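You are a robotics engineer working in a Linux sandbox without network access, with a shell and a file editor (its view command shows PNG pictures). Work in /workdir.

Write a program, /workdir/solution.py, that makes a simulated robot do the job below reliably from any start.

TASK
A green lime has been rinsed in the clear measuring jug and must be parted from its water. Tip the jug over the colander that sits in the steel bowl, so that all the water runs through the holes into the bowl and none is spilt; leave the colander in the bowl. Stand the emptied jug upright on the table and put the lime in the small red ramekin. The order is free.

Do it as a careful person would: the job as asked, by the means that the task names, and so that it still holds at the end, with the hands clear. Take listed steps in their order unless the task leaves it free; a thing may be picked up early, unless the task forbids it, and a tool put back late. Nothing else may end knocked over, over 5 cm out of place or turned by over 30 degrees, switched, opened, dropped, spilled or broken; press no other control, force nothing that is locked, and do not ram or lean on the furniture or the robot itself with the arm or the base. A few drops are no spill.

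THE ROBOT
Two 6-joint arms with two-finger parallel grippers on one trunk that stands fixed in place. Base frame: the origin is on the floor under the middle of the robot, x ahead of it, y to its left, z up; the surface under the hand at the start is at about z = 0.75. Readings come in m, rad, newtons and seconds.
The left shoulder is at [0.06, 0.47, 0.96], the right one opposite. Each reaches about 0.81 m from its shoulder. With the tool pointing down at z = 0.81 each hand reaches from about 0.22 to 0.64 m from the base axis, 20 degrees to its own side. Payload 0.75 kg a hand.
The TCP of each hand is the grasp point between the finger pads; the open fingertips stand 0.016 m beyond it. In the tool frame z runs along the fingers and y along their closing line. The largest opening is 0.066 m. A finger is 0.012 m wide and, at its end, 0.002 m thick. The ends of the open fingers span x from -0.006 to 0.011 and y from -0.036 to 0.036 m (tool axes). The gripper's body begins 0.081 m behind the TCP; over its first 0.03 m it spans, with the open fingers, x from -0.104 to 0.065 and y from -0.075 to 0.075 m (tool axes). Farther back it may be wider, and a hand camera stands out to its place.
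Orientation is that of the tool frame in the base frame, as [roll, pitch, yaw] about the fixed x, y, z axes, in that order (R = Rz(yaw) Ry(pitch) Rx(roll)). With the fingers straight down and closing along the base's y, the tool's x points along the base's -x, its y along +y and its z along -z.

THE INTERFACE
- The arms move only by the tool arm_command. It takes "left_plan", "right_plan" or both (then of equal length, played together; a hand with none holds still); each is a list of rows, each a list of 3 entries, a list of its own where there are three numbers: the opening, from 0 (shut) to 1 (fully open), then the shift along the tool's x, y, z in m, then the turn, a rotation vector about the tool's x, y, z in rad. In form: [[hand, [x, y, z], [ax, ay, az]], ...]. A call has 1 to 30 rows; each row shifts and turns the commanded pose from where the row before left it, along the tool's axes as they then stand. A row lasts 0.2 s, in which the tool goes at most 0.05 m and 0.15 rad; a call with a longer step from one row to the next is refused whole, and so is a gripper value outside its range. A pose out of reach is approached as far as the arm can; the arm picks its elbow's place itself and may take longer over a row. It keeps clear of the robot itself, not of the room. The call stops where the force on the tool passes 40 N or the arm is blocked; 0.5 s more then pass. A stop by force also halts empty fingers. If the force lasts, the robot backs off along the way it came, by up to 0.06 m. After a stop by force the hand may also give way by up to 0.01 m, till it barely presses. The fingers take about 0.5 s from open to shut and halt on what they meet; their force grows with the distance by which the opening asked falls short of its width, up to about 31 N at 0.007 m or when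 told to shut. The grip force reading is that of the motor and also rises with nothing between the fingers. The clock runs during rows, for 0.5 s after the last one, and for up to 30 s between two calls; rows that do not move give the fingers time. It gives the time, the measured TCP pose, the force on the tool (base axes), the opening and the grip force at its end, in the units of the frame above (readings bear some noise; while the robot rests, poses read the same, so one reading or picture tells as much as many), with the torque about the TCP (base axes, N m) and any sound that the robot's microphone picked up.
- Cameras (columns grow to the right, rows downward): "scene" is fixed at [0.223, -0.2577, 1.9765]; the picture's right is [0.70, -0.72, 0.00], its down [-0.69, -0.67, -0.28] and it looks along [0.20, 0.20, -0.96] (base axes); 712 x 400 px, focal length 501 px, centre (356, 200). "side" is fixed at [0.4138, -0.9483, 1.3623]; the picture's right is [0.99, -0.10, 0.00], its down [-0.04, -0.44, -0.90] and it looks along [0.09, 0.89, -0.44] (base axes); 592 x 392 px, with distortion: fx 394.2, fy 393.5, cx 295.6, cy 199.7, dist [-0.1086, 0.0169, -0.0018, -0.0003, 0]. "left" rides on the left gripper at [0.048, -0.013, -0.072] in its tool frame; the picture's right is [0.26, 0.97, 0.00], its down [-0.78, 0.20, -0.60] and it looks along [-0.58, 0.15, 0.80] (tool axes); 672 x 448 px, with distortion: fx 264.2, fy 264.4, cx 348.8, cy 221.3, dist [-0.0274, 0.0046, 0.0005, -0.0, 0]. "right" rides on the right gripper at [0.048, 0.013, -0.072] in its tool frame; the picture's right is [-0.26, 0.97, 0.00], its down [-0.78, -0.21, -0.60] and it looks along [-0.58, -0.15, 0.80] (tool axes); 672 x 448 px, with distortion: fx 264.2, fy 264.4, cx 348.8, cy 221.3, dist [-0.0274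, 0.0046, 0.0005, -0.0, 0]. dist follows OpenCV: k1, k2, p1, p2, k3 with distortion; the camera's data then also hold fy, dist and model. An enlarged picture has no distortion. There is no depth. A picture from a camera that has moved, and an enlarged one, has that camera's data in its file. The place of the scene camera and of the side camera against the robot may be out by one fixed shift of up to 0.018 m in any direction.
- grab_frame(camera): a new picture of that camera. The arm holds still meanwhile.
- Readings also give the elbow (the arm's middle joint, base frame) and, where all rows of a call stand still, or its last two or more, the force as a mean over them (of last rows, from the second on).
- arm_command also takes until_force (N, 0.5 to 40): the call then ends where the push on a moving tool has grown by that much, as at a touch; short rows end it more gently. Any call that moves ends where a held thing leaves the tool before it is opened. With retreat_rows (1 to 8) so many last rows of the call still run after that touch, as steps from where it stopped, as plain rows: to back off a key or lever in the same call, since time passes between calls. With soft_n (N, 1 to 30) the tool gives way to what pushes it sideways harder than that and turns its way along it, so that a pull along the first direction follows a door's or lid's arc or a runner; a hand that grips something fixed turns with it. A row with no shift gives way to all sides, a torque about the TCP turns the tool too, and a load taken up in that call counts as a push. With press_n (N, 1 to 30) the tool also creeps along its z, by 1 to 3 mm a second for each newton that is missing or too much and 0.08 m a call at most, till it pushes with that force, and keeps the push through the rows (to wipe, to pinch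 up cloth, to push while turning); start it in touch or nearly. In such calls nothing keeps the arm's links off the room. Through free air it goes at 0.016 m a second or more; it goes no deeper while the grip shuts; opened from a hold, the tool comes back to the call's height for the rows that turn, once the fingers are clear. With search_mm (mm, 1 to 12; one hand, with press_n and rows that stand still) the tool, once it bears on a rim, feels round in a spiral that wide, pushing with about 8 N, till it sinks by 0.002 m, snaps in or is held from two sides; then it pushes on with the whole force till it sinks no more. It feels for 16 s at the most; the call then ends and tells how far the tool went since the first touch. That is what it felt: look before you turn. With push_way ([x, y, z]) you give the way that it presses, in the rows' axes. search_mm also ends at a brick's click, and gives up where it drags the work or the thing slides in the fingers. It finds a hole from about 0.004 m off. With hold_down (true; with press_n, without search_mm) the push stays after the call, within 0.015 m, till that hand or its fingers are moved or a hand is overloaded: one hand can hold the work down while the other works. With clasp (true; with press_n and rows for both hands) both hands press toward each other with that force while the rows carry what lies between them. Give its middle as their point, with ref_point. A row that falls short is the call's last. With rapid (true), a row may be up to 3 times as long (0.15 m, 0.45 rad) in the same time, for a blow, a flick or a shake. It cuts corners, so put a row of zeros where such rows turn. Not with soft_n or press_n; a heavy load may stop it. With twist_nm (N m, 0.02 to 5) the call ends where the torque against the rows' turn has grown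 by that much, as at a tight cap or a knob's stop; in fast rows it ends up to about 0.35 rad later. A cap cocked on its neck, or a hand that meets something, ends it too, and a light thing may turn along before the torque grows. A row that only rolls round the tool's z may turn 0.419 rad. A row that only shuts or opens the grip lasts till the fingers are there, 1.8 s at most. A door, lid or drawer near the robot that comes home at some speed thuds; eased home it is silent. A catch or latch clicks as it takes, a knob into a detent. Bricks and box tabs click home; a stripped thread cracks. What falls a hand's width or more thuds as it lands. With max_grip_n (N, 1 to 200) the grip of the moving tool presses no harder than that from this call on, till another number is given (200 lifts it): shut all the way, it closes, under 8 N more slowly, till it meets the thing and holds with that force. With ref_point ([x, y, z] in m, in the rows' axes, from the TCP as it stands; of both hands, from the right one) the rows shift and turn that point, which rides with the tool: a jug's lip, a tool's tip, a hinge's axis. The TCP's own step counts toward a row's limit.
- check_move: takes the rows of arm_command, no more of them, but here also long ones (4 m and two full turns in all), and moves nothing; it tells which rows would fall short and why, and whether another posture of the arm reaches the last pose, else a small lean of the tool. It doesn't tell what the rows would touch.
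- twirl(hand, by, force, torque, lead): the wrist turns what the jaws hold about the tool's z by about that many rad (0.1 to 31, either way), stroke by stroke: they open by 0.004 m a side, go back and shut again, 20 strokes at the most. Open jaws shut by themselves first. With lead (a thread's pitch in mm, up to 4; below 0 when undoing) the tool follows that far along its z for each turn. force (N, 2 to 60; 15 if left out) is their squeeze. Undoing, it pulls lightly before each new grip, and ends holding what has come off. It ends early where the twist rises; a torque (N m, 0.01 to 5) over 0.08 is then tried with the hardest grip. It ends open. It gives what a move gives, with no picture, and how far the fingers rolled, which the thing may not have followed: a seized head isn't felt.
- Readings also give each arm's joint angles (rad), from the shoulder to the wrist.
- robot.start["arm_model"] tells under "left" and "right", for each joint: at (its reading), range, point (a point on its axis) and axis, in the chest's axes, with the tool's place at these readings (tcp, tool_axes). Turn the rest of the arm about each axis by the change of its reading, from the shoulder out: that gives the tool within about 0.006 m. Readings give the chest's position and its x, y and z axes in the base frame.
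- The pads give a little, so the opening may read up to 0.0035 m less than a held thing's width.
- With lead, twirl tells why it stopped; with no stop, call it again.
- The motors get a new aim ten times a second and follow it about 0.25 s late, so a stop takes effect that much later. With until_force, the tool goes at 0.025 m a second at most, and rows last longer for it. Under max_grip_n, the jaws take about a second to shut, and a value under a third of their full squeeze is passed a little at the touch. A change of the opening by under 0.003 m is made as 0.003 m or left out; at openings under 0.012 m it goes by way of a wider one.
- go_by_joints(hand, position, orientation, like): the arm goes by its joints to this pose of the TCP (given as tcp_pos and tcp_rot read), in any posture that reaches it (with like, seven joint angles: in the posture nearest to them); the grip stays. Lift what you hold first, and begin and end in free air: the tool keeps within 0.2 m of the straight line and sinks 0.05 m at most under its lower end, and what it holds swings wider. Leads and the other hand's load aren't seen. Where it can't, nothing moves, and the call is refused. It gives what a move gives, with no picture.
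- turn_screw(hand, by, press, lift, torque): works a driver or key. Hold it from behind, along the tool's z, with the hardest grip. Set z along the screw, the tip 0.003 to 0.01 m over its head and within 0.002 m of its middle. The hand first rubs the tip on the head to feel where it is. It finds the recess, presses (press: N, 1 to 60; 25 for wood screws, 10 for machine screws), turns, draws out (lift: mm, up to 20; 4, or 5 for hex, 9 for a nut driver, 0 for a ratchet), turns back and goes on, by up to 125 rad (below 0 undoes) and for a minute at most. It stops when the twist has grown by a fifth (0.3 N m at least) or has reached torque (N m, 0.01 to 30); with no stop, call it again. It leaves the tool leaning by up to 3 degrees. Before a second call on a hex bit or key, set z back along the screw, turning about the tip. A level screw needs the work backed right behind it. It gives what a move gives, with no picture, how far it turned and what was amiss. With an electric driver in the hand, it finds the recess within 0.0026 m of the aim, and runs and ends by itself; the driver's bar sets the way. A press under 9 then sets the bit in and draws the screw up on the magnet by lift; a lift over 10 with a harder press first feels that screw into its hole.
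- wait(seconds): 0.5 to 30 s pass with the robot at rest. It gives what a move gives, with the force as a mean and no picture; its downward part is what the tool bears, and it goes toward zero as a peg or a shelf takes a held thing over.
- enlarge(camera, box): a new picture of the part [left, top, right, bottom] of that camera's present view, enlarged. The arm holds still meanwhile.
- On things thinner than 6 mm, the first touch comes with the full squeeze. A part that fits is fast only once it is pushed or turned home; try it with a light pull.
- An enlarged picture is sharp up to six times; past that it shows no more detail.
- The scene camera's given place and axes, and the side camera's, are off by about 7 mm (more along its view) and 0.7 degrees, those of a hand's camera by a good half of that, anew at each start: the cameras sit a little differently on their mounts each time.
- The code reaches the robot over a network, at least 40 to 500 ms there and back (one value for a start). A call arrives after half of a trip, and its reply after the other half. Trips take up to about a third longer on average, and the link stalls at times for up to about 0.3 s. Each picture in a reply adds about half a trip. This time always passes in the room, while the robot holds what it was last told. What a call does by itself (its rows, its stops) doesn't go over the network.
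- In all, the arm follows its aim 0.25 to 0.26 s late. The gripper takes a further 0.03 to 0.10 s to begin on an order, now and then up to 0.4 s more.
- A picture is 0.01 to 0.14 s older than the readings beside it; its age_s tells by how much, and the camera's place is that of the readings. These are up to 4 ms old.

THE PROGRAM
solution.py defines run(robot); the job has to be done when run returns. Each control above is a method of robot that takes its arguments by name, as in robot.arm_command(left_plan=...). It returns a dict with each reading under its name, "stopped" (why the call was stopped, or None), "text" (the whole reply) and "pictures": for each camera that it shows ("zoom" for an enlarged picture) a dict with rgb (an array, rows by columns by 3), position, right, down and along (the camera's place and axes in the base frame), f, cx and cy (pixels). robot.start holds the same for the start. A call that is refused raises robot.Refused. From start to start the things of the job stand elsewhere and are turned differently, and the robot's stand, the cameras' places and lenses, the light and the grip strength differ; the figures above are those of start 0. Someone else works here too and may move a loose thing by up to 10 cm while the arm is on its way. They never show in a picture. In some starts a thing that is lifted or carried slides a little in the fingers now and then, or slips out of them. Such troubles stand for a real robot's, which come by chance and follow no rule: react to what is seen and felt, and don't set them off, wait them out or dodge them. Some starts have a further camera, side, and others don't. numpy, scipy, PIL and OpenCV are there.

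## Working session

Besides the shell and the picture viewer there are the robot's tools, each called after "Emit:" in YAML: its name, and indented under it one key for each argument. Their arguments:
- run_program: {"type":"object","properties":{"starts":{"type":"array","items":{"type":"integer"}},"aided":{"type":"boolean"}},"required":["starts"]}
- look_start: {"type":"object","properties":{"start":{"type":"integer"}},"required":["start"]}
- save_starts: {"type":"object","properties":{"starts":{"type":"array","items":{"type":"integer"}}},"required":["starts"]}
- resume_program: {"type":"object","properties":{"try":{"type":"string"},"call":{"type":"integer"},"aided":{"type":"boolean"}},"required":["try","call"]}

Start 0 reads:
t: 0.0
left_tcp_pos: [0.3029, 0.1837, 1.1211]
left_tcp_rot: [3.133, -0.007, 3.14]
left_ft_force: [-0.5, -0.2, 0.3]
left_wrist_torque: [0.03, 0.0, -0.05]
left_grip_width: 0.066
left_grip_force: 0.1
left_joint angles: [0.867, 0.087, 0.0, 1.258, 0.0, 1.808, 0.864]
left_elbow: [0.1151, 0.4048, 1.254]
right_tcp_pos: [0.2692, -0.1077, 1.121]
right_tcp_rot: [-3.131, -0.005, -3.14]
right_ft_force: [-0.4, 0.0, 0.4]
right_wrist_torque: [0.0, 0.04, 0.01]
right_grip_width: 0.066
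right_grip_force: 0.0
right_joint angles: [1.047, 0.255, 0.0, 1.026, 0.0, 1.873, 1.044]
right_elbow: [0.1271, -0.355, 1.235]
chest position: [0.0, -0.0, 0.9599]
chest axes: [[1.0, 0.0, 0.0], [0.0, 1.0, 0.0], [0.0, 0.0, 1.0]]
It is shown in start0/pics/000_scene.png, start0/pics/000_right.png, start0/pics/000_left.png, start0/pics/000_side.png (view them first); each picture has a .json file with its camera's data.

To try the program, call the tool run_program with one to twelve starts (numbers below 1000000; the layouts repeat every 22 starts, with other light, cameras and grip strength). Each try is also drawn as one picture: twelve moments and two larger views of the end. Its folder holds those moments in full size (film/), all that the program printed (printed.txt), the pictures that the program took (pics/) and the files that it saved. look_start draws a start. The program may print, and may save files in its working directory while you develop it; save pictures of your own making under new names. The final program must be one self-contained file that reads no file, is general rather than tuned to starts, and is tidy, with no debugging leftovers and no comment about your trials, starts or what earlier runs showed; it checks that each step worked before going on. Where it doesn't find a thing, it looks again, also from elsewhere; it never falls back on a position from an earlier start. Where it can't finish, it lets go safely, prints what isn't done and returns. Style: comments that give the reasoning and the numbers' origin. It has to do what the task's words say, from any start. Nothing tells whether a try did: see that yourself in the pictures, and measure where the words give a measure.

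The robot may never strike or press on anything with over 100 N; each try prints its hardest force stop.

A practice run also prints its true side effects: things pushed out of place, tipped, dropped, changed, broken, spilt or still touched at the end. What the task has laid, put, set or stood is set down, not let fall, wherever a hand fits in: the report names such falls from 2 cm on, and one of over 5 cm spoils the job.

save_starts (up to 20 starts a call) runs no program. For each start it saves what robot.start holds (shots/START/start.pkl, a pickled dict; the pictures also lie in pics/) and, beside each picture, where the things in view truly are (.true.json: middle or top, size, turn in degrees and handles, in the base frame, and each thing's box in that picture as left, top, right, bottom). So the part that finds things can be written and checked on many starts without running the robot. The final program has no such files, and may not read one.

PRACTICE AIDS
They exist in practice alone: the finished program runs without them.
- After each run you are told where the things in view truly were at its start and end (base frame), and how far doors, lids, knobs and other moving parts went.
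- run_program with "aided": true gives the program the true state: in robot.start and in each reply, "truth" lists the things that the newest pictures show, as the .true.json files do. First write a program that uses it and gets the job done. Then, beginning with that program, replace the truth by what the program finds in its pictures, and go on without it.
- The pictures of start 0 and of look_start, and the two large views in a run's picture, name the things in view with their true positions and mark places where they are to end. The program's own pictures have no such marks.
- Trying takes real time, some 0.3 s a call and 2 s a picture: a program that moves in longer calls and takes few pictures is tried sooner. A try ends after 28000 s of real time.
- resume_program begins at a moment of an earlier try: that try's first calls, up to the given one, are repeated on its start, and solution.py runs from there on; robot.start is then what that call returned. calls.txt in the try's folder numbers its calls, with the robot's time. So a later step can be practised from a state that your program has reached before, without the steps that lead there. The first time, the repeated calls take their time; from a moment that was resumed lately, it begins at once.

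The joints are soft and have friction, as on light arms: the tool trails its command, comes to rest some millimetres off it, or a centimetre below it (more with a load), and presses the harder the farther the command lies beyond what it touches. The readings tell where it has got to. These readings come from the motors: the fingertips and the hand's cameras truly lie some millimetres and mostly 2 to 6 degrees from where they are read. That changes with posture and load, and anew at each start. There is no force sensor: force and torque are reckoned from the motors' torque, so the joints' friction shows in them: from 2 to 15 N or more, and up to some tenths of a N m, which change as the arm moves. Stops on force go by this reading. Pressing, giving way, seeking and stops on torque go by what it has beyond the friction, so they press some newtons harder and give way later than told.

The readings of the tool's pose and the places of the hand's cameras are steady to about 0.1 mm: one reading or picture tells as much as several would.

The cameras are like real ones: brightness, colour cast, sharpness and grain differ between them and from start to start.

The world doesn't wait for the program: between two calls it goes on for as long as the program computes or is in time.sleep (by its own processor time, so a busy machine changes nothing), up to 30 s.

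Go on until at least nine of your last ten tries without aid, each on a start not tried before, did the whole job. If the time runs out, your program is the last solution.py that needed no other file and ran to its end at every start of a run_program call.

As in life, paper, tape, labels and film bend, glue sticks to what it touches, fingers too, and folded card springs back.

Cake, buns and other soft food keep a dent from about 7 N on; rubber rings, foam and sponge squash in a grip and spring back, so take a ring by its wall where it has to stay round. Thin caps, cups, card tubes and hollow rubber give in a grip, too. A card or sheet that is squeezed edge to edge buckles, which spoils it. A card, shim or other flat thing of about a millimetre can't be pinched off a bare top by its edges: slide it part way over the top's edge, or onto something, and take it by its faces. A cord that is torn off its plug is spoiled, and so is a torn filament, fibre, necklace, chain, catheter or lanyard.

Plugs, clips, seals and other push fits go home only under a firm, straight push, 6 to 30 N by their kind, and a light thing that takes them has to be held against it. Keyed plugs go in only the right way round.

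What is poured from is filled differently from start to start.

```bash
cd /workdir; ls -laR . | head -50; for f in start0/pics/*.json; do echo $f; cat $f; echo; done; nproc; free -g; python3 -c "import cv2, numpy, scipy; print(cv2.__version__, numpy.__version__, scipy.__version__)"
```

```text
.:
total 16
drwxr-xr-x  4 agent agent 4096 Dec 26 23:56 .
drwxr-xr-x 22 root  root  4096 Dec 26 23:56 ..
drwxr-xr-x  2 agent agent 4096 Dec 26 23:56 pics
drwxr-xr-x  3 agent agent 4096 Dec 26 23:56 start0

./pics:
total 8
drwxr-xr-x 2 agent agent 4096 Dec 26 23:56 .
drwxr-xr-x 4 agent agent 4096 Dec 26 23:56 ..

./start0:
total 12
drwxr-xr-x 3 agent agent 4096 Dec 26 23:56 .
drwxr-xr-x 4 agent agent 4096 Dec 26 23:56 ..
drwxr-xr-x 2 agent agent 4096 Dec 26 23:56 pics

./start0/pics:
total 1544
drwxr-xr-x 2 agent agent   4096 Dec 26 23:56 .
drwxr-xr-x 3 agent agent   4096 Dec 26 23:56 ..
-rw-r--r-- 1 agent agent    271 Jan  1  1970 000_left.json
-rw-r--r-- 1 agent agent 437541 Jan  1  1970 000_left.png
-rw-r--r-- 1 agent agent    277 Jan  1  1970 000_right.json
-rw-r--r-- 1 agent agent 424875 Jan  1  1970 000_right.png
-rw-r--r-- 1 agent agent    198 Jan  1  1970 000_scene.json
-rw-r--r-- 1 agent agent 357641 Jan  1  1970 000_scene.png
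-rw-r--r-- 1 agent agent    277 Jan  1  1970 000_side.json
-rw-r--r-- 1 agent agent 331667 Jan  1  1970 000_side.png
start0/pics/000_left.json
{"position": [0.2561, 0.1705, 1.1939], "right": [-0.255, 0.9669, 0.0112], "down": [0.7796, 0.1987, 0.594], "along": [0.572, 0.1601, -0.8044], "f": 264.2, "cx": 348.8, "cy": 221.3, "fy": 264.4, "dist": [-0.0274, 0.0046, 0.0005, -0.0, 0], "model": "radial", "age_s": 0.028}
start0/pics/000_right.json
{"position": [0.2213, -0.0946, 1.1937], "right": [0.2534, 0.9673, -0.0109], "down": [0.7797, -0.1976, 0.5942], "along": [0.5727, -0.1591, -0.8042], "f": 264.2, "cx": 348.8, "cy": 221.3, "fy": 264.4, "dist": [-0.0274, 0.0046, 0.0005, -0.0, 0], "model": "radial", "age_s": 0.042}
start0/pics/000_scene.json
{"position": [0.223, -0.2577, 1.9765], "right": [0.6951, -0.7189, 0.0], "down": [-0.6895, -0.6667, -0.2831], "along": [0.2035, 0.1968, -0.9591], "f": 501.0, "cx": 356.0, "cy": 200.0, "age_s": 0.094}
start0/pics/000_side.json
{"position": [0.4138, -0.9483, 1.3623], "right": [0.9949, -0.101, 0.0], "down": [-0.0443, -0.4366, -0.8986], "along": [0.0908, 0.894, -0.4389], "f": 394.2, "cx": 295.6, "cy": 199.7, "fy": 393.5, "dist": [-0.1086, 0.0169, -0.0018, -0.0003, 0], "model": "radial", "age_s": 0.046}
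2
               total        used        free      shared  buff/cache   available
Mem:               3           0           3           0           0           3
Swap:              0           0           0
4.12.0 2.3.5 1.16.1
```

View /workdir/start0/pics/000_scene.png

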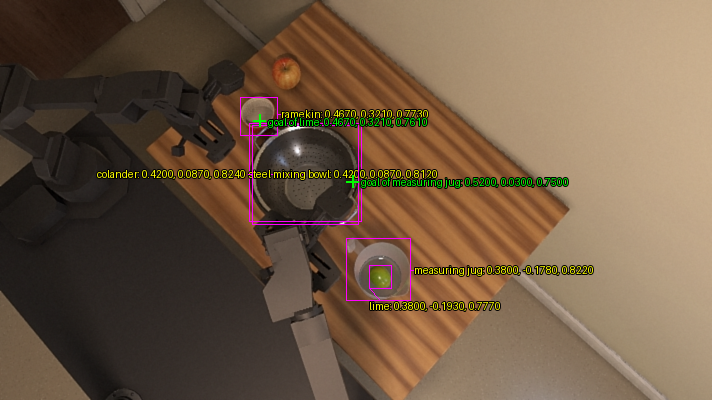

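View /workdir/start0/pics/000_right.png

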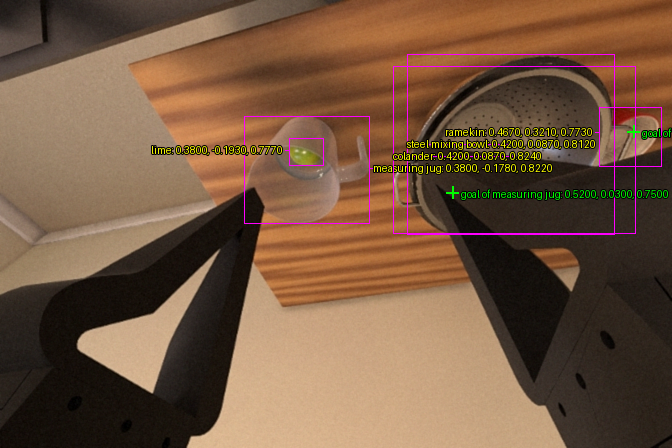

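View /workdir/start0/pics/000_left.png

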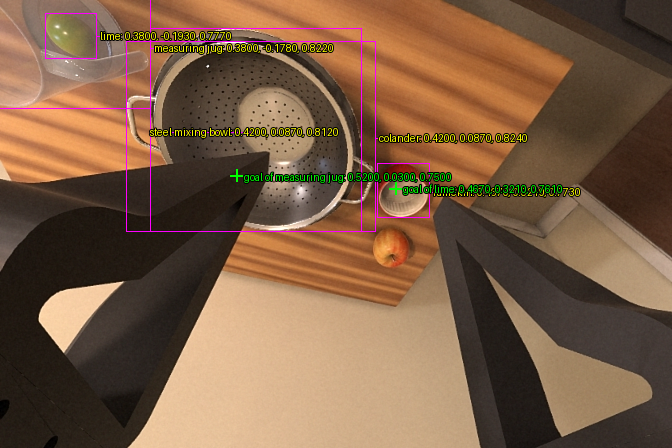

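View /workdir/start0/pics/000_side.png

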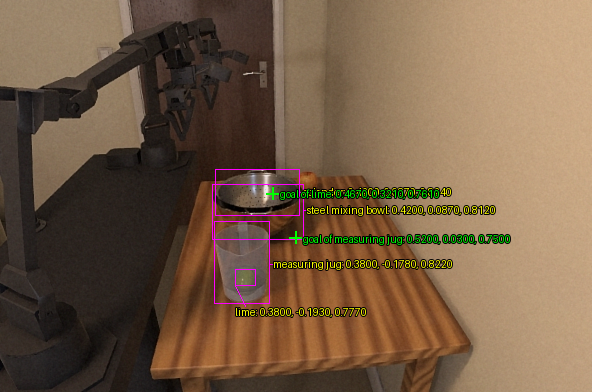

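Emit:
save_starts:
  starts: [0,1,2,3,4,5,6,7,8,9,10,11,12,13,14,15,16,17,18,19]

```text
shots/0: start.pkl, pics/000_scene.true.json, pics/000_right.true.json, pics/000_left.true.json, pics/000_side.true.json
shots/1: start.pkl, pics/000_scene.true.json, pics/000_right.true.json, pics/000_left.true.json, pics/000_side.true.json
shots/2: start.pkl, pics/000_scene.true.json, pics/000_right.true.json, pics/000_left.true.json, pics/000_side.true.json
shots/3: start.pkl, pics/000_scene.true.json, pics/000_right.true.json, pics/000_left.true.json, pics/000_side.true.json
shots/4: start.pkl, pics/000_scene.true.json, pics/000_right.true.json, pics/000_left.true.json, pics/000_side.true.json
shots/5: start.pkl, pics/000_scene.true.json, pics/000_right.true.json, pics/000_left.true.json, pics/000_side.true.json
shots/6: start.pkl, pics/000_scene.true.json, pics/000_right.true.json, pics/000_left.true.json, pics/000_side.true.json
shots/7: start.pkl, pics/000_scene.true.json, pics/000_right.true.json, pics/000_left.true.json, pics/000_side.true.json
shots/8: start.pkl, pics/000_scene.true.json, pics/000_right.true.json, pics/000_left.true.json, pics/000_side.true.json
shots/9: start.pkl, pics/000_scene.true.json, pics/000_right.true.json, pics/000_left.true.json, pics/000_side.true.json
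shots/10: start.pkl, pics/000_scene.true.json, pics/000_right.true.json, pics/000_left.true.json, pics/000_side.true.json
shots/11: start.pkl, pics/000_scene.true.json, pics/000_right.true.json, pics/000_left.true.json, pics/000_side.true.json
shots/12: start.pkl, pics/000_scene.true.json, pics/000_right.true.json, pics/000_left.true.json, pics/000_side.true.json
shots/13: start.pkl, pics/000_scene.true.json, pics/000_right.true.json, pics/000_left.true.json, pics/000_side.true.json
shots/14: start.pkl, pics/000_scene.true.json, pics/000_right.true.json, pics/000_left.true.json, pics/000_side.true.json
shots/15: start.pkl, pics/000_scene.true.json, pics/000_right.true.json, pics/000_left.true.json, pics/000_side.true.json
shots/16: start.pkl, pics/000_scene.true.json, pics/000_right.true.json, pics/000_left.true.json, pics/000_side.true.json
shots/17: start.pkl, pics/000_scene.true.json, pics/000_right.true.json, pics/000_left.true.json, pics/000_side.true.json
shots/18: start.pkl, pics/000_scene.true.json, pics/000_right.true.json, pics/000_left.true.json, pics/000_side.true.json
shots/19: start.pkl, pics/000_scene.true.json, pics/000_right.true.json, pics/000_left.true.json, pics/000_side.true.json
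```

```bash
cd /workdir; ls -R shots/0; cat shots/0/pics/000_scene.true.json; echo; python3 -c "
import pickle
d=pickle.load(open('shots/0/start.pkl','rb'))
for k,v in d.items():
    if k=='pictures':
        for c,p in v.items(): print(c,{a:(b if a!='rgb' else b.shape) for a,b in p.items()})
    else: print(k,':',v)
"
```

```text
shots/0:
pics
start.pkl

shots/0/pics:
000_left.json
000_left.png
000_left.true.json
000_right.json
000_right.png
000_right.true.json
000_scene.json
000_scene.png
000_scene.true.json
000_side.json
000_side.png
000_side.true.json
{"time_s": 0.0, "things": [{"name": "measuring jug", "centre": [0.38, -0.178, 0.822], "size": [0.173, 0.12, 0.145], "yaw": 90.0, "tilt": 0, "foot_top_z": [0.75, 0.895], "handles": [[0.38, -0.098, 0.83]], "box": [346, 238, 410, 300]}, {"name": "steel mixing bowl", "centre": [0.42, 0.087, 0.812], "size": [0.26, 0.256, 0.125], "yaw": 90.0, "tilt": 0, "foot_top_z": [0.75, 0.875], "box": [249, 123, 361, 221]}, {"name": "side table top", "top": [0.52, 0.03, 0.75], "size": [0.88, 0.62], "yaw": 90.0}, {"name": "lime", "centre": [0.38, -0.193, 0.777], "size": [0.059, 0.048, 0.046], "yaw": 90.0, "tilt": 0, "foot_top_z": [0.754, 0.8], "box": [369, 265, 391, 288]}, {"name": "ramekin", "centre": [0.467, 0.321, 0.773], "size": [0.09, 0.088, 0.046], "yaw": -117.0, "tilt": 0, "foot_top_z": [0.75, 0.796], "box": [240, 97, 277, 135]}, {"name": "colander", "centre": [0.42, 0.087, 0.824], "size": [0.3, 0.236, 0.125], "yaw": 90.0, "tilt": 0, "foot_top_z": [0.762, 0.887], "handles": [[0.42, 0.234, 0.883], [0.42, -0.06, 0.883]], "box": [252, 125, 358, 224]}]}
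stopped : None
text : t: 0.0
left_tcp_pos: [0.3029, 0.1837, 1.1211]
left_tcp_rot: [3.133, -0.007, 3.14]
left_ft_force: [-0.5, -0.2, 0.3]
left_wrist_torque: [0.03, 0.0, -0.05]
left_grip_width: 0.066
left_grip_force: 0.1
left_joint angles: [0.867, 0.087, 0.0, 1.258, 0.0, 1.808, 0.864]
left_elbow: [0.1151, 0.4048, 1.254]
right_tcp_pos: [0.2692, -0.1077, 1.121]
right_tcp_rot: [-3.131, -0.005, -3.14]
right_ft_force: [-0.4, 0.0, 0.4]
right_wrist_torque: [0.0, 0.04, 0.01]
right_grip_width: 0.066
right_grip_force: 0.0
right_joint angles: [1.047, 0.255, 0.0, 1.026, 0.0, 1.873, 1.044]
right_elbow: [0.1271, -0.355, 1.235]
chest position: [0.0, -0.0, 0.9599]
chest axes: [[1.0, 0.0, 0.0], [0.0, 1.0, 0.0], [0.0, 0.0, 1.0]]
t : 0.0
left_tcp_pos : [0.3029, 0.1837, 1.1211]
left_tcp_rot : [3.133, -0.007, 3.14]
left_ft_force : [-0.5, -0.2, 0.3]
left_wrist_torque : [0.03, 0.0, -0.05]
left_grip_width : 0.066
left_grip_force : 0.1
left_joint angles : [0.867, 0.087, 0.0, 1.258, 0.0, 1.808, 0.864]
left_elbow : [0.1151, 0.4048, 1.254]
right_tcp_pos : [0.2692, -0.1077, 1.121]
right_tcp_rot : [-3.131, -0.005, -3.14]
right_ft_force : [-0.4, 0.0, 0.4]
right_wrist_torque : [0.0, 0.04, 0.01]
right_grip_width : 0.066
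right_grip_force : 0.0
right_joint angles : [1.047, 0.255, 0.0, 1.026, 0.0, 1.873, 1.044]
right_elbow : [0.1271, -0.355, 1.235]
chest position : [0.0, -0.0, 0.9599]
chest axes : [[1.0, 0.0, 0.0], [0.0, 1.0, 0.0], [0.0, 0.0, 1.0]]
scene {'position': array([ 0.223 , -0.2577,  1.9765]), 'right': array([ 0.6951, -0.7189,  0.    ]), 'down': array([-0.6895, -0.6667, -0.2831]), 'along': array([ 0.2035,  0.1968, -0.9591]), 'f': 501.0, 'cx': 356.0, 'cy': 200.0, 'age_s': 0.094, 'rgb': (400, 712, 3)}
right {'position': array([ 0.2213, -0.0946,  1.1937]), 'right': array([ 0.2534,  0.9673, -0.0109]), 'down': array([ 0.7797, -0.1976,  0.5942]), 'along': array([ 0.5727, -0.1591, -0.8042]), 'f': 264.2, 'cx': 348.8, 'cy': 221.3, 'fy': 264.4, 'dist': array([-0.0274,  0.0046,  0.0005, -0.    ,  0.    ]), 'model': 'radial', 'age_s': 0.042, 'rgb': (448, 672, 3)}
left {'position': array([0.2561, 0.1705, 1.1939]), 'right': array([-0.255 ,  0.9669,  0.0112]), 'down': array([0.7796, 0.1987, 0.594 ]), 'along': array([ 0.572 ,  0.1601, -0.8044]), 'f': 264.2, 'cx': 348.8, 'cy': 221.3, 'fy': 264.4, 'dist': array([-0.0274,  0.0046,  0.0005, -0.    ,  0.    ]), 'model': 'radial', 'age_s': 0.028, 'rgb': (448, 672, 3)}
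side {'position': array([ 0.4138, -0.9483,  1.3623]), 'right': array([ 0.9949, -0.101 ,  0.    ]), 'down': array([-0.0443, -0.4366, -0.8986]), 'along': array([ 0.0908,  0.894 , -0.4389]), 'f': 394.2, 'cx': 295.6, 'cy': 199.7, 'fy': 393.5, 'dist': array([-0.1086,  0.0169, -0.0018, -0.0003,  0.    ]), 'model': 'radial', 'age_s': 0.046, 'rgb': (392, 592, 3)}
arm_model : {'left': {'at': [0.86743, 0.08744, 0.0, 1.25786, -0.0007, 1.80834, 0.86481], 'range': [[-3.05433, 3.05433], [-1.81514, 1.22173], [0.0, 0.0], [0.03491, 3.10669], [-3.05433, 3.05433], [-1.8326, 2.19911], [-3.05433, 3.05433]], 'point': [[0.06, 0.47, -0.048], [0.06, 0.47, 0.0], [0.06, 0.47, 0.0], [0.1153, 0.4048, 0.2937], [0.2414, 0.2561, 0.3384], [0.3044, 0.1818, 0.3607], [0.3037, 0.1828, 0.256]], 'axis': [[0.0, 0.0, -1.0], [0.7627, 0.6467, 0.0], [0.0, 0.0, 0.0], [0.7627, 0.6467, 0.0], [-0.6304, 0.7434, -0.2236], [0.7626, 0.6469, 0.0007], [0.0072, -0.0096, 0.9999]], 'slides': [False, False, False, False, False, False, False], 'tcp': [0.303, 0.1837, 0.161], 'tool_axes': [[-1.0, 0.0017, 0.0064], [0.0018, 1.0, 0.0096], [-0.0064, 0.0096, -0.9999]]}, 'right': {'at': [1.04702, 0.25499, 0.0, 1.02643, 0.00052, 1.87221, 1.04423], 'range': [[-3.05433, 3.05433], [-1.81514, 1.22173], [0.0, 0.0], [0.03491, 3.10669], [-3.05433, 3.05433], [-1.8326, 2.19911], [-3.05433, 3.05433]], 'point': [[0.06, -0.47, -0.0481], [0.06, -0.47, 0.0], [0.06, -0.47, 0.0], [0.1267, -0.3546, 0.2753], [0.2225, -0.1886, 0.3323], [0.2705, -0.1056, 0.3609], [0.2698, -0.1067, 0.2561]], 'axis': [[0.0, 0.0, 1.0], [-0.866, 0.5001, 0.0], [0.0, 0.0, 0.0], [-0.866, 0.5001, 0.0], [0.4793, 0.83, 0.2853], [-0.866, 0.5, 0.0005], [-0.0065, -0.0103, -0.9999]], 'slides': [False, False, False, False, False, False, False], 'tcp': [0.2692, -0.1076, 0.1611], 'tool_axes':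 [[-1.0, -0.0022, 0.0057], [-0.0022, 0.9999, -0.0103], [-0.0057, -0.0103, -0.9999]]}}
```

Emit:
save_starts:
  starts: [20,21,22,23,24,25,26,27,28,29,30,31,32,33,34,35,36,37,38,39]

```text
shots/20: start.pkl, pics/000_scene.true.json, pics/000_right.true.json, pics/000_left.true.json, pics/000_side.true.json
shots/21: start.pkl, pics/000_scene.true.json, pics/000_right.true.json, pics/000_left.true.json, pics/000_side.true.json
shots/22: start.pkl, pics/000_scene.true.json, pics/000_right.true.json, pics/000_left.true.json, pics/000_side.true.json
shots/23: start.pkl, pics/000_scene.true.json, pics/000_right.true.json, pics/000_left.true.json, pics/000_side.true.json
shots/24: start.pkl, pics/000_scene.true.json, pics/000_right.true.json, pics/000_left.true.json, pics/000_side.true.json
shots/25: start.pkl, pics/000_scene.true.json, pics/000_right.true.json, pics/000_left.true.json, pics/000_side.true.json
shots/26: start.pkl, pics/000_scene.true.json, pics/000_right.true.json, pics/000_left.true.json, pics/000_side.true.json
shots/27: start.pkl, pics/000_scene.true.json, pics/000_right.true.json, pics/000_left.true.json, pics/000_side.true.json
shots/28: start.pkl, pics/000_scene.true.json, pics/000_right.true.json, pics/000_left.true.json, pics/000_side.true.json
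shots/29: start.pkl, pics/000_scene.true.json, pics/000_right.true.json, pics/000_left.true.json, pics/000_side.true.json
shots/30: start.pkl, pics/000_scene.true.json, pics/000_right.true.json, pics/000_left.true.json, pics/000_side.true.json
shots/31: start.pkl, pics/000_scene.true.json, pics/000_right.true.json, pics/000_left.true.json, pics/000_side.true.json
shots/32: start.pkl, pics/000_scene.true.json, pics/000_right.true.json, pics/000_left.true.json, pics/000_side.true.json
shots/33: start.pkl, pics/000_scene.true.json, pics/000_right.true.json, pics/000_left.true.json, pics/000_side.true.json
shots/34: start.pkl, pics/000_scene.true.json, pics/000_right.true.json, pics/000_left.true.json, pics/000_side.true.json
shots/35: start.pkl, pics/000_scene.true.json, pics/000_right.true.json, pics/000_left.true.json, pics/000_side.true.json
shots/36: start.pkl, pics/000_scene.true.json, pics/000_right.true.json, pics/000_left.true.json, pics/000_side.true.json
shots/37: start.pkl, pics/000_scene.true.json, pics/000_right.true.json, pics/000_left.true.json, pics/000_side.true.json
shots/38: start.pkl, pics/000_scene.true.json, pics/000_right.true.json, pics/000_left.true.json, pics/000_side.true.json
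shots/39: start.pkl, pics/000_scene.true.json, pics/000_right.true.json, pics/000_left.true.json, pics/000_side.true.json
```

```bash
cd /workdir; mkdir -p dev; cat > dev/table.py <<'E'
import json,pickle,glob,sys
import numpy as np
for s in range(40):
    d=pickle.load(open(f'shots/{s}/start.pkl','rb'))
    T={}
    for f in glob.glob(f'shots/{s}/pics/*.true.json'):
        for t in json.load(open(f))['things']: T[t['name']]=t
    j=T['measuring jug'];b=T['steel mixing bowl'];l=T['lime'];r=T['ramekin'];c=T['colander'];tb=T['side table top']
    print(s,'J',j['centre'],j['size'],j['yaw'],'h',j['handles'][0],'| B',b['centre'][:2],b['size'],'C',c['yaw'],c['size'],'| L',l['centre'],l['size'],l['yaw'],'| R',r['centre'][:2],r['size'],'| T',tb['top'],tb['size'],tb['yaw'],[k for k in T if k not in('measuring jug','steel mixing bowl','lime','ramekin','colander','side table top')], list(d['pictures']))
E
python3 dev/table.py | head -26
cat > dev/mont.py <<'E'
import sys,cv2,numpy as np
def mont(files,out,cols=3,scale=1.0,labels=None):
    ims=[cv2.imread(f) if isinstance(f,str) else f for f in files]
    ims=[cv2.resize(i,None,fx=scale,fy=scale,interpolation=cv2.INTER_AREA) for i in ims]
    h=max(i.shape[0] for i in ims);w=max(i.shape[1] for i in ims)
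    rows=(len(ims)+cols-1)//cols
    M=np.zeros((rows*h,cols*w,3),np.uint8)
    for k,i in enumerate(ims):
        i=i.copy()
        lab=labels[k] if labels else (files[k][-28:] if isinstance(files[k],str) else str(k))
        cv2.putText(i,str(lab),(4,14),0,0.45,(0,255,255),1)
        M[k//cols*h:k//cols*h+i.shape[0],k%cols*w:k%cols*w+i.shape[1]]=i
    cv2.imwrite(out,M)
if __name__=='__main__':
    mont(sys.argv[4:],sys.argv[1],int(sys.argv[2]),float(sys.argv[3]))
E
python3 dev/mont.py dev/m1.png 3 0.85 $(for i in $(seq 0 11); do echo shots/$i/pics/000_scene.png; done)
python3 dev/mont.py dev/m2.png 3 0.85 $(for i in $(seq 12 23); do echo shots/$i/pics/000_scene.png; done)
```

```text
0 J [0.38, -0.178, 0.822] [0.173, 0.12, 0.145] 90.0 h [0.38, -0.098, 0.83] | B [0.42, 0.087] [0.26, 0.256, 0.125] C 90.0 [0.3, 0.236, 0.125] | L [0.38, -0.193, 0.777] [0.059, 0.048, 0.046] 90.0 | R [0.467, 0.321] [0.09, 0.088, 0.046] | T [0.52, 0.03, 0.75] [0.88, 0.62] 90.0 [] ['scene', 'right', 'left', 'side']
1 J [0.38, -0.183, 0.822] [0.173, 0.12, 0.145] 90.0 h [0.38, -0.103, 0.83] | B [0.42, 0.082] [0.26, 0.256, 0.125] C 90.0 [0.3, 0.236, 0.125] | L [0.38, -0.198, 0.777] [0.059, 0.048, 0.046] 90.0 | R [0.245, 0.368] [0.09, 0.088, 0.046] | T [0.52, 0.03, 0.75] [0.88, 0.62] 90.0 [] ['scene', 'right', 'left', 'side']
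2 J [0.384, -0.235, 0.822] [0.173, 0.12, 0.145] 90.0 h [0.384, -0.155, 0.83] | B [0.424, 0.03] [0.26, 0.256, 0.125] C 90.0 [0.3, 0.236, 0.125] | L [0.384, -0.25, 0.777] [0.059, 0.048, 0.046] 90.0 | R [0.324, 0.422] [0.09, 0.088, 0.046] | T [0.47, 0.03, 0.75] [0.88, 0.62] 90.0 [] ['scene', 'right', 'left', 'side']
3 J [0.38, -0.327, 0.822] [0.173, 0.12, 0.145] 90.0 h [0.38, -0.247, 0.83] | B [0.42, -0.062] [0.26, 0.256, 0.125] C 90.0 [0.3, 0.236, 0.125] | L [0.38, -0.342, 0.777] [0.059, 0.048, 0.046] 90.0 | R [0.345, 0.181] [0.09, 0.088, 0.046] | T [0.52, 0.03, 0.75] [0.88, 0.62] 90.0 [] ['scene', 'right', 'left', 'side']
4 J [0.38, -0.189, 0.822] [0.173, 0.12, 0.145] 90.0 h [0.38, -0.109, 0.83] | B [0.42, 0.076] [0.26, 0.256, 0.125] C 90.0 [0.3, 0.236, 0.125] | L [0.38, -0.204, 0.777] [0.059, 0.048, 0.046] 90.0 | R [0.428, 0.294] [0.09, 0.088, 0.046] | T [0.52, -0.02, 0.75] [0.88, 0.62] 90.0 [] ['scene', 'right', 'left', 'side']
5 J [0.467, -0.235, 0.822] [0.173, 0.12, 0.145] 90.0 h [0.467, -0.155, 0.83] | B [0.507, 0.03] [0.26, 0.256, 0.125] C 90.0 [0.3, 0.236, 0.125] | L [0.467, -0.25, 0.777] [0.059, 0.048, 0.046] 90.0 | R [0.473, 0.385] [0.09, 0.088, 0.046] | T [0.47, 0.03, 0.75] [0.88, 0.62] 90.0 [] ['scene', 'right', 'left', 'side']
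6 J [0.482, -0.185, 0.822] [0.173, 0.12, 0.145] 90.0 h [0.482, -0.105, 0.83] | B [0.522, 0.08] [0.26, 0.256, 0.125] C 90.0 [0.3, 0.236, 0.125] | L [0.482, -0.2, 0.777] [0.059, 0.048, 0.046] 90.0 | R [0.47, 0.429] [0.09, 0.088, 0.046] | T [0.47, 0.08, 0.75] [0.88, 0.62] 90.0 [] ['scene', 'right', 'left', 'side']
7 J [0.38, -0.11, 0.822] [0.173, 0.12, 0.145] 90.0 h [0.38, -0.03, 0.83] | B [0.42, 0.155] [0.26, 0.256, 0.125] C 90.0 [0.3, 0.236, 0.125] | L [0.38, -0.125, 0.777] [0.059, 0.048, 0.046] 90.0 | R [0.481, 0.408] [0.09, 0.088, 0.046] | T [0.52, 0.03, 0.75] [0.88, 0.62] 90.0 [] ['scene', 'right', 'left', 'side']Traceback (most recent call last):
  File "/workdir/dev/table.py", line 8, in <module>
    j=T['measuring jug'];b=T['steel mixing bowl'];l=T['lime'];r=T['ramekin'];c=T['colander'];tb=T['side table top']
                                                                                                ~^^^^^^^^^^^^^^^^^^
KeyError: 'side table top'
```

View /workdir/dev/m1.png

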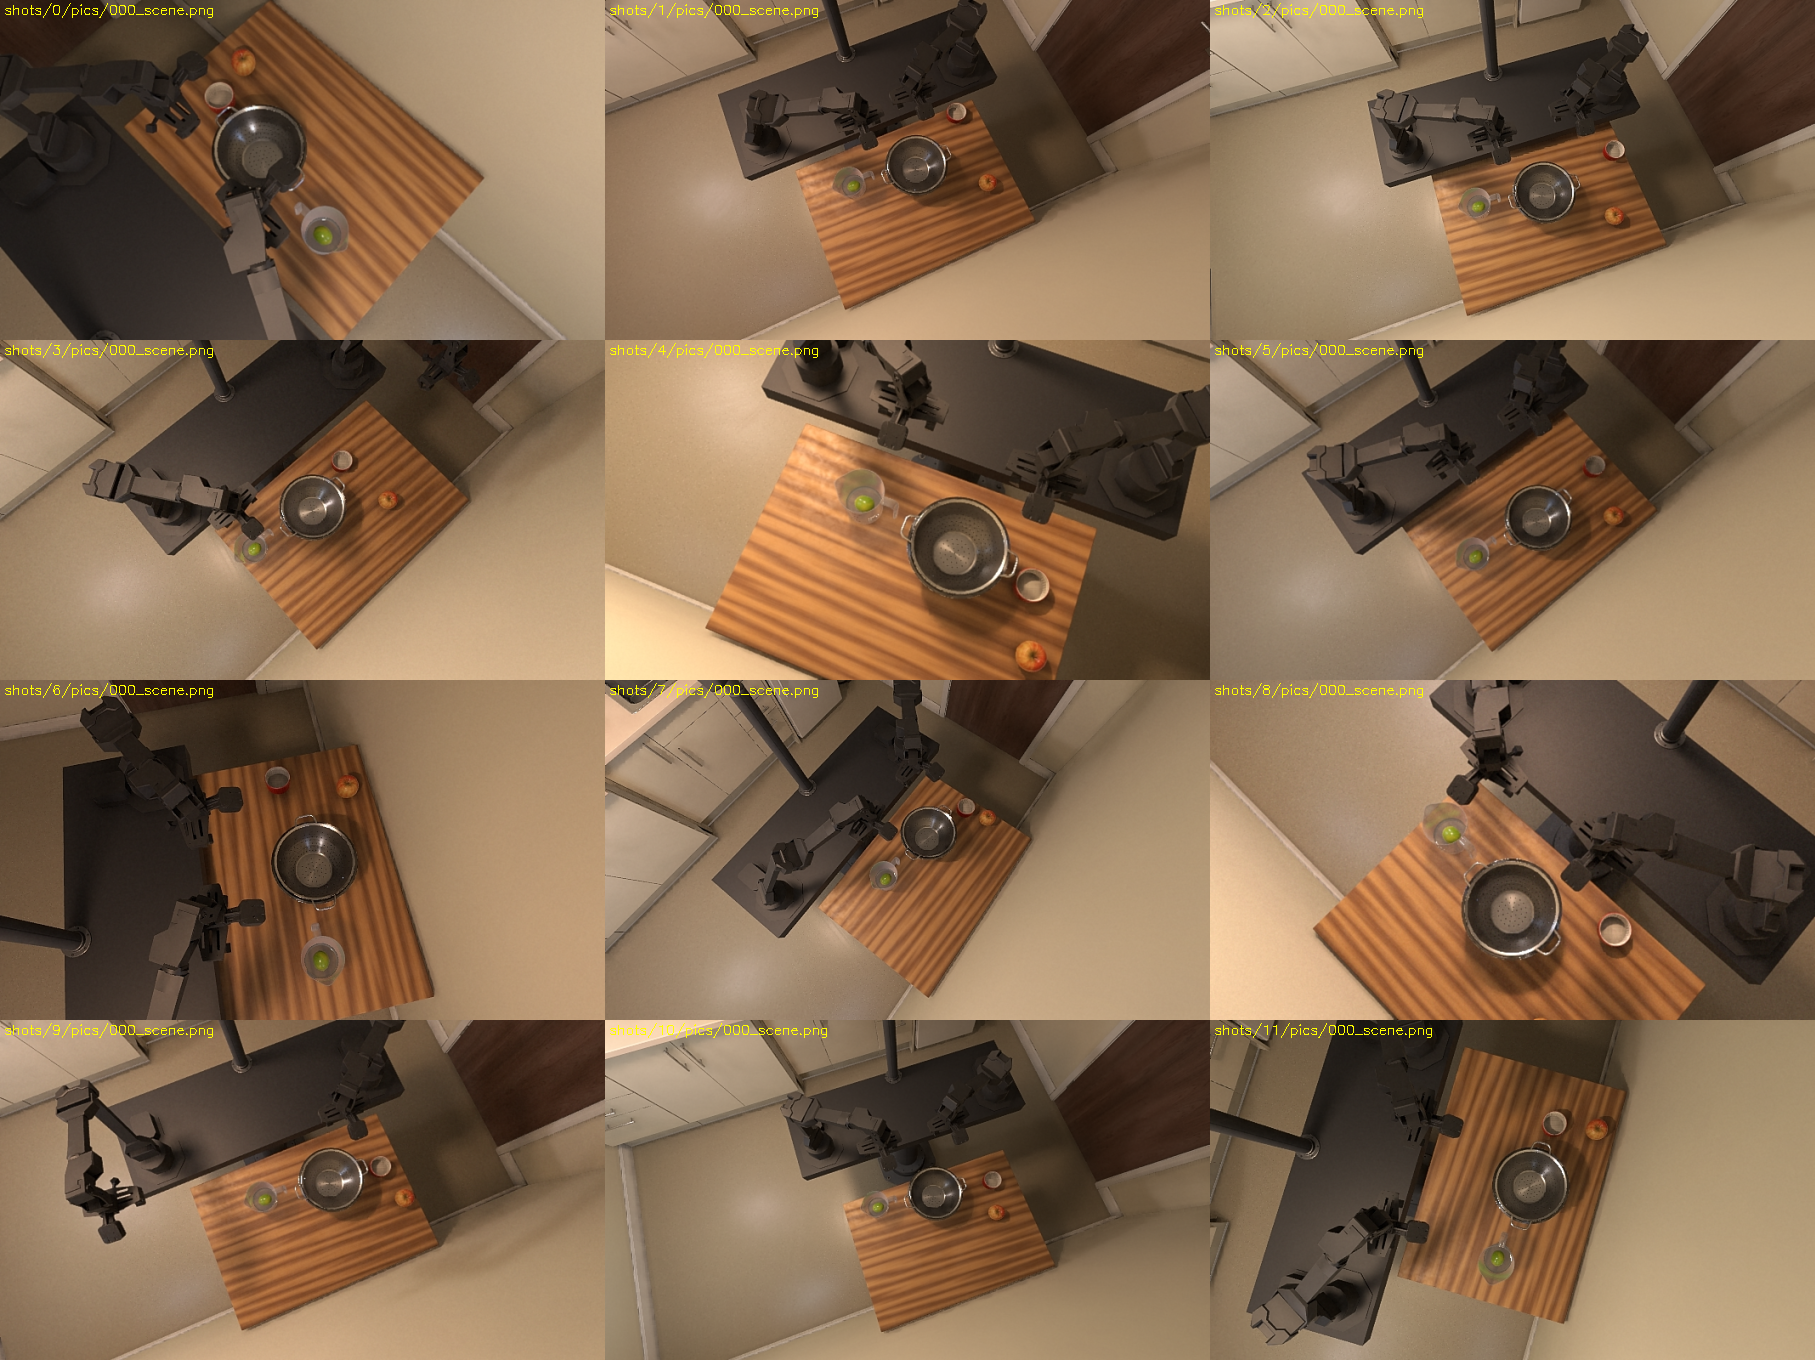

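View /workdir/dev/m2.png

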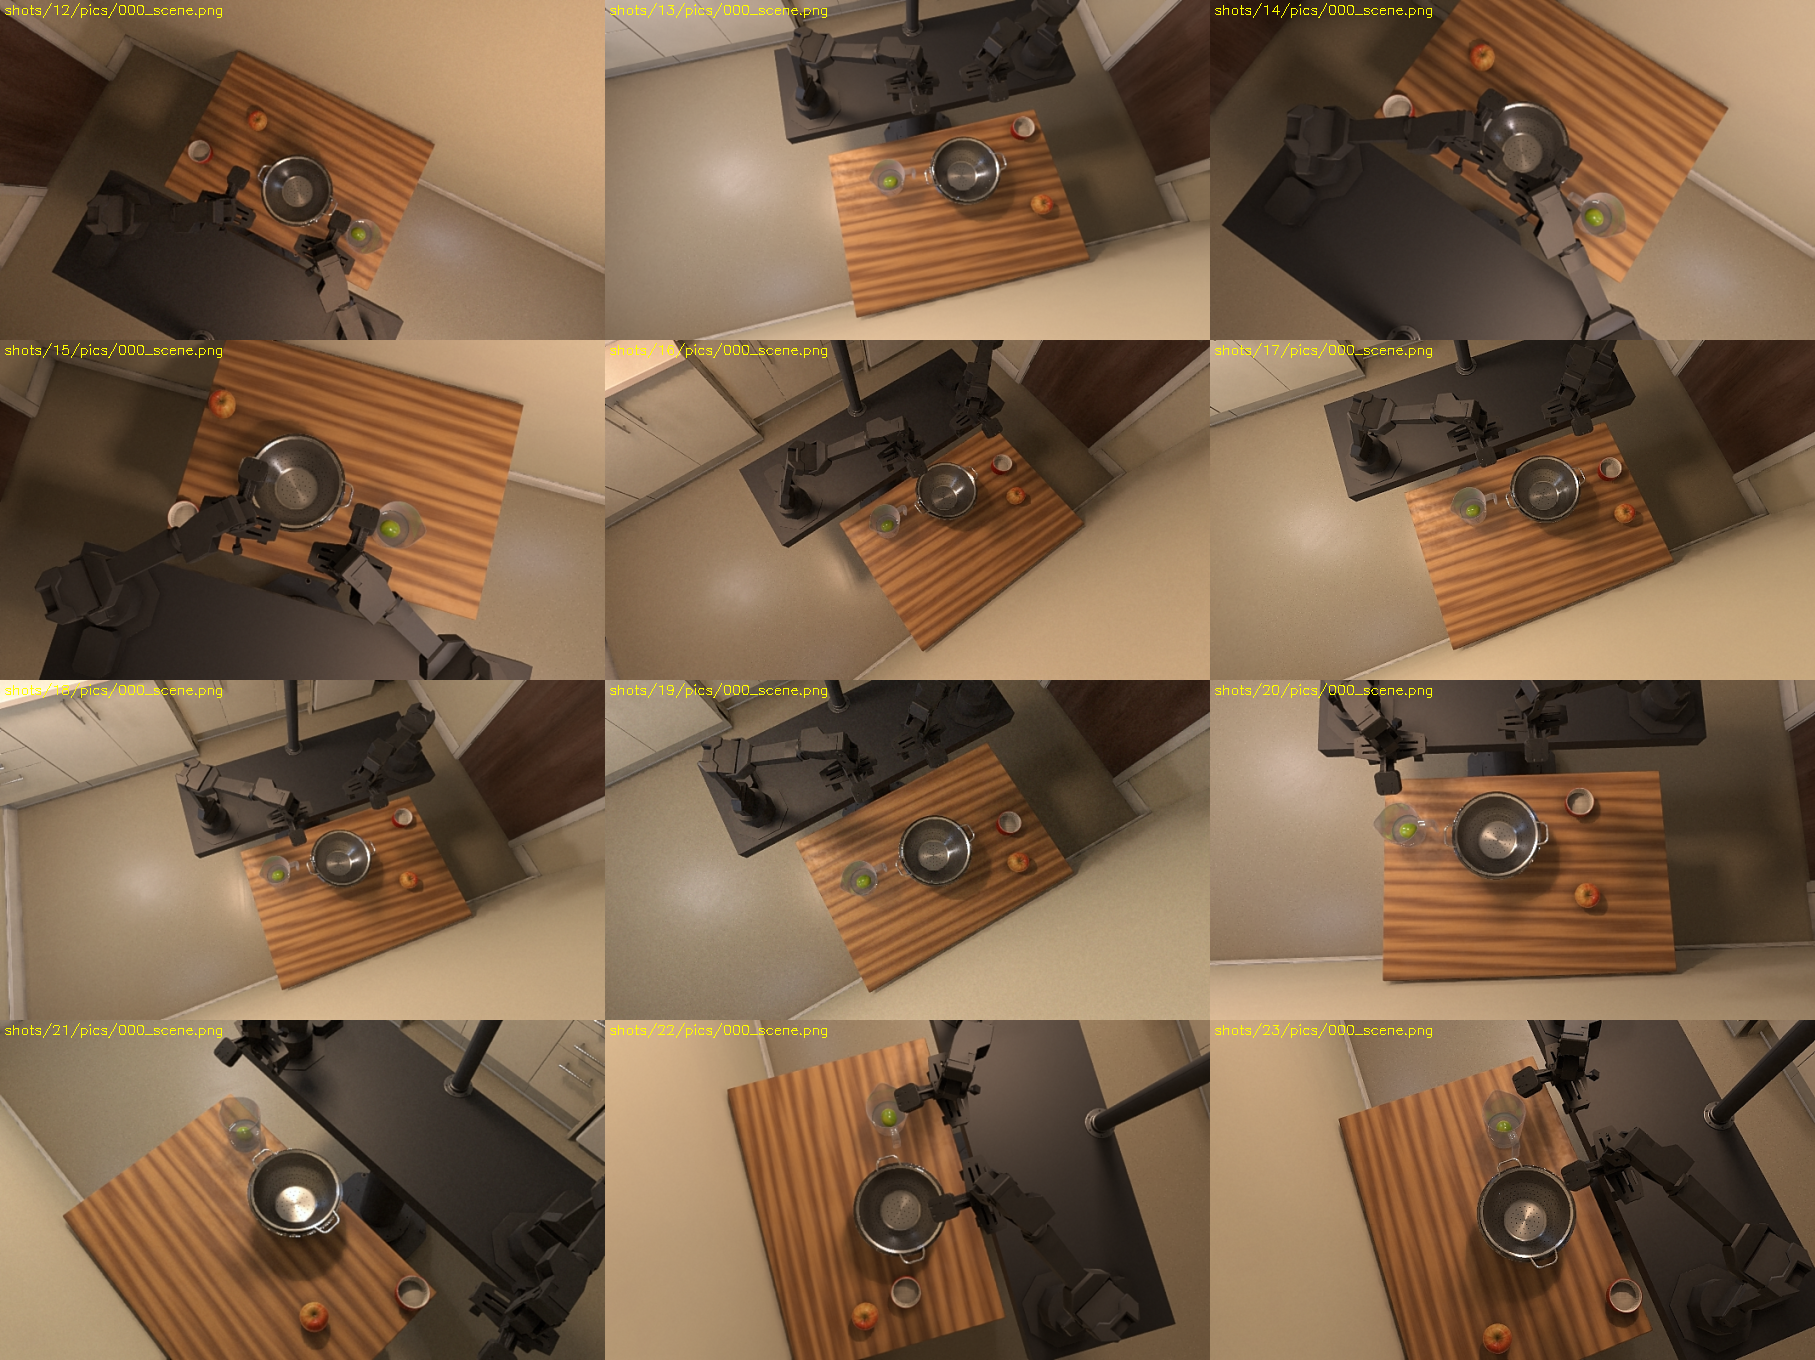

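```bash
cd /workdir; cat > dev/table.py <<'E'
import json,pickle,glob,sys
import numpy as np
for s in range(40):
    d=pickle.load(open(f'shots/{s}/start.pkl','rb'))
    T={}
    for f in glob.glob(f'shots/{s}/pics/*.true.json'):
        for t in json.load(open(f))['things']: T[t['name']]=t
    j=T['measuring jug'];b=T['steel mixing bowl'];l=T['lime'];r=T['ramekin'];c=T['colander'];tb=T.get('side table top',{})
    print(s,'J',j['centre'][:2],j['yaw'],'| B',b['centre'][:2],c['yaw'],'| L',l['size'],l['centre'][2],'| R',r['centre'][:2],'| T',tb.get('top'),tb.get('yaw'),[k for k in T if k not in('measuring jug','steel mixing bowl','lime','ramekin','colander','side table top')], len(d['pictures']), 'L',np.round(d['left_tcp_pos'],2),'R',np.round(d['right_tcp_pos'],2), d['chest position'][2])
E
python3 dev/table.py
```

```text
0 J [0.38, -0.178] 90.0 | B [0.42, 0.087] 90.0 | L [0.059, 0.048, 0.046] 0.777 | R [0.467, 0.321] | T [0.52, 0.03, 0.75] 90.0 [] 4 L [0.3  0.18 1.12] R [ 0.27 -0.11  1.12] 0.9599
1 J [0.38, -0.183] 90.0 | B [0.42, 0.082] 90.0 | L [0.059, 0.048, 0.046] 0.777 | R [0.245, 0.368] | T [0.52, 0.03, 0.75] 90.0 [] 4 L [0.27 0.12 1.12] R [ 0.28 -0.06  1.12] 0.9601
2 J [0.384, -0.235] 90.0 | B [0.424, 0.03] 90.0 | L [0.059, 0.048, 0.046] 0.777 | R [0.324, 0.422] | T [0.47, 0.03, 0.75] 90.0 [] 4 L [0.26 0.14 1.15] R [ 0.26 -0.13  1.12] 0.96
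3 J [0.38, -0.327] 90.0 | B [0.42, -0.062] 90.0 | L [0.059, 0.048, 0.046] 0.777 | R [0.345, 0.181] | T [0.52, 0.03, 0.75] 90.0 [] 4 L [0.4  0.47 1.12] R [ 0.32 -0.27  1.12] 0.96
4 J [0.38, -0.189] 90.0 | B [0.42, 0.076] 90.0 | L [0.059, 0.048, 0.046] 0.777 | R [0.428, 0.294] | T [0.52, -0.02, 0.75] 90.0 [] 4 L [0.31 0.18 1.12] R [ 0.27 -0.12  1.12] 0.9599
5 J [0.467, -0.235] 90.0 | B [0.507, 0.03] 90.0 | L [0.059, 0.048, 0.046] 0.777 | R [0.473, 0.385] | T [0.47, 0.03, 0.75] 90.0 [] 4 L [0.27 0.11 1.14] R [ 0.26 -0.13  1.12] 0.9598
6 J [0.482, -0.185] 90.0 | B [0.522, 0.08] 90.0 | L [0.059, 0.048, 0.046] 0.777 | R [0.47, 0.429] | T [0.47, 0.08, 0.75] 90.0 [] 4 L [0.26 0.13 1.14] R [ 0.27 -0.11  1.12] 0.9599
7 J [0.38, -0.11] 90.0 | B [0.42, 0.155] 90.0 | L [0.059, 0.048, 0.046] 0.777 | R [0.481, 0.408] | T [0.52, 0.03, 0.75] 90.0 [] 4 L [0.29 0.2  1.16] R [ 0.29 -0.05  1.12] 0.9599
8 J [0.43, -0.252] 90.0 | B [0.47, 0.013] 90.0 | L [0.059, 0.048, 0.046] 0.777 | R [0.315, 0.249] | T None None [] 4 L [0.28 0.09 1.12] R [ 0.31 -0.18  1.12] 0.9601
9 J [0.38, -0.116] 90.0 | B [0.42, 0.149] 90.0 | L [0.059, 0.048, 0.046] 0.777 | R [0.437, 0.379] | T [0.52, 0.03, 0.75] 90.0 [] 4 L [0.28 0.22 1.12] R [ 0.3  -0.47  1.16] 0.96
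10 J [0.431, -0.285] 90.0 | B [0.471, -0.02] 90.0 | L [0.059, 0.048, 0.046] 0.777 | R [0.491, 0.294] | T [0.67, -0.02, 0.75] 90.0 [] 4 L [0.28 0.06 1.12] R [ 0.29 -0.2   1.15] 0.9601Traceback (most recent call last):
  File "/workdir/dev/table.py", line 8, in <module>
    j=T['measuring jug'];b=T['steel mixing bowl'];l=T['lime'];r=T['ramekin'];c=T['colander'];tb=T.get('side table top',{})
                                                                               ~^^^^^^^^^^^^
KeyError: 'colander'
```

```bash
cd /workdir; python3 dev/mont.py dev/m1.png 3 1 $(for i in 0 1 4 6 8 21; do echo shots/$i/pics/000_side.png; done)
```

```text
(no output)
```

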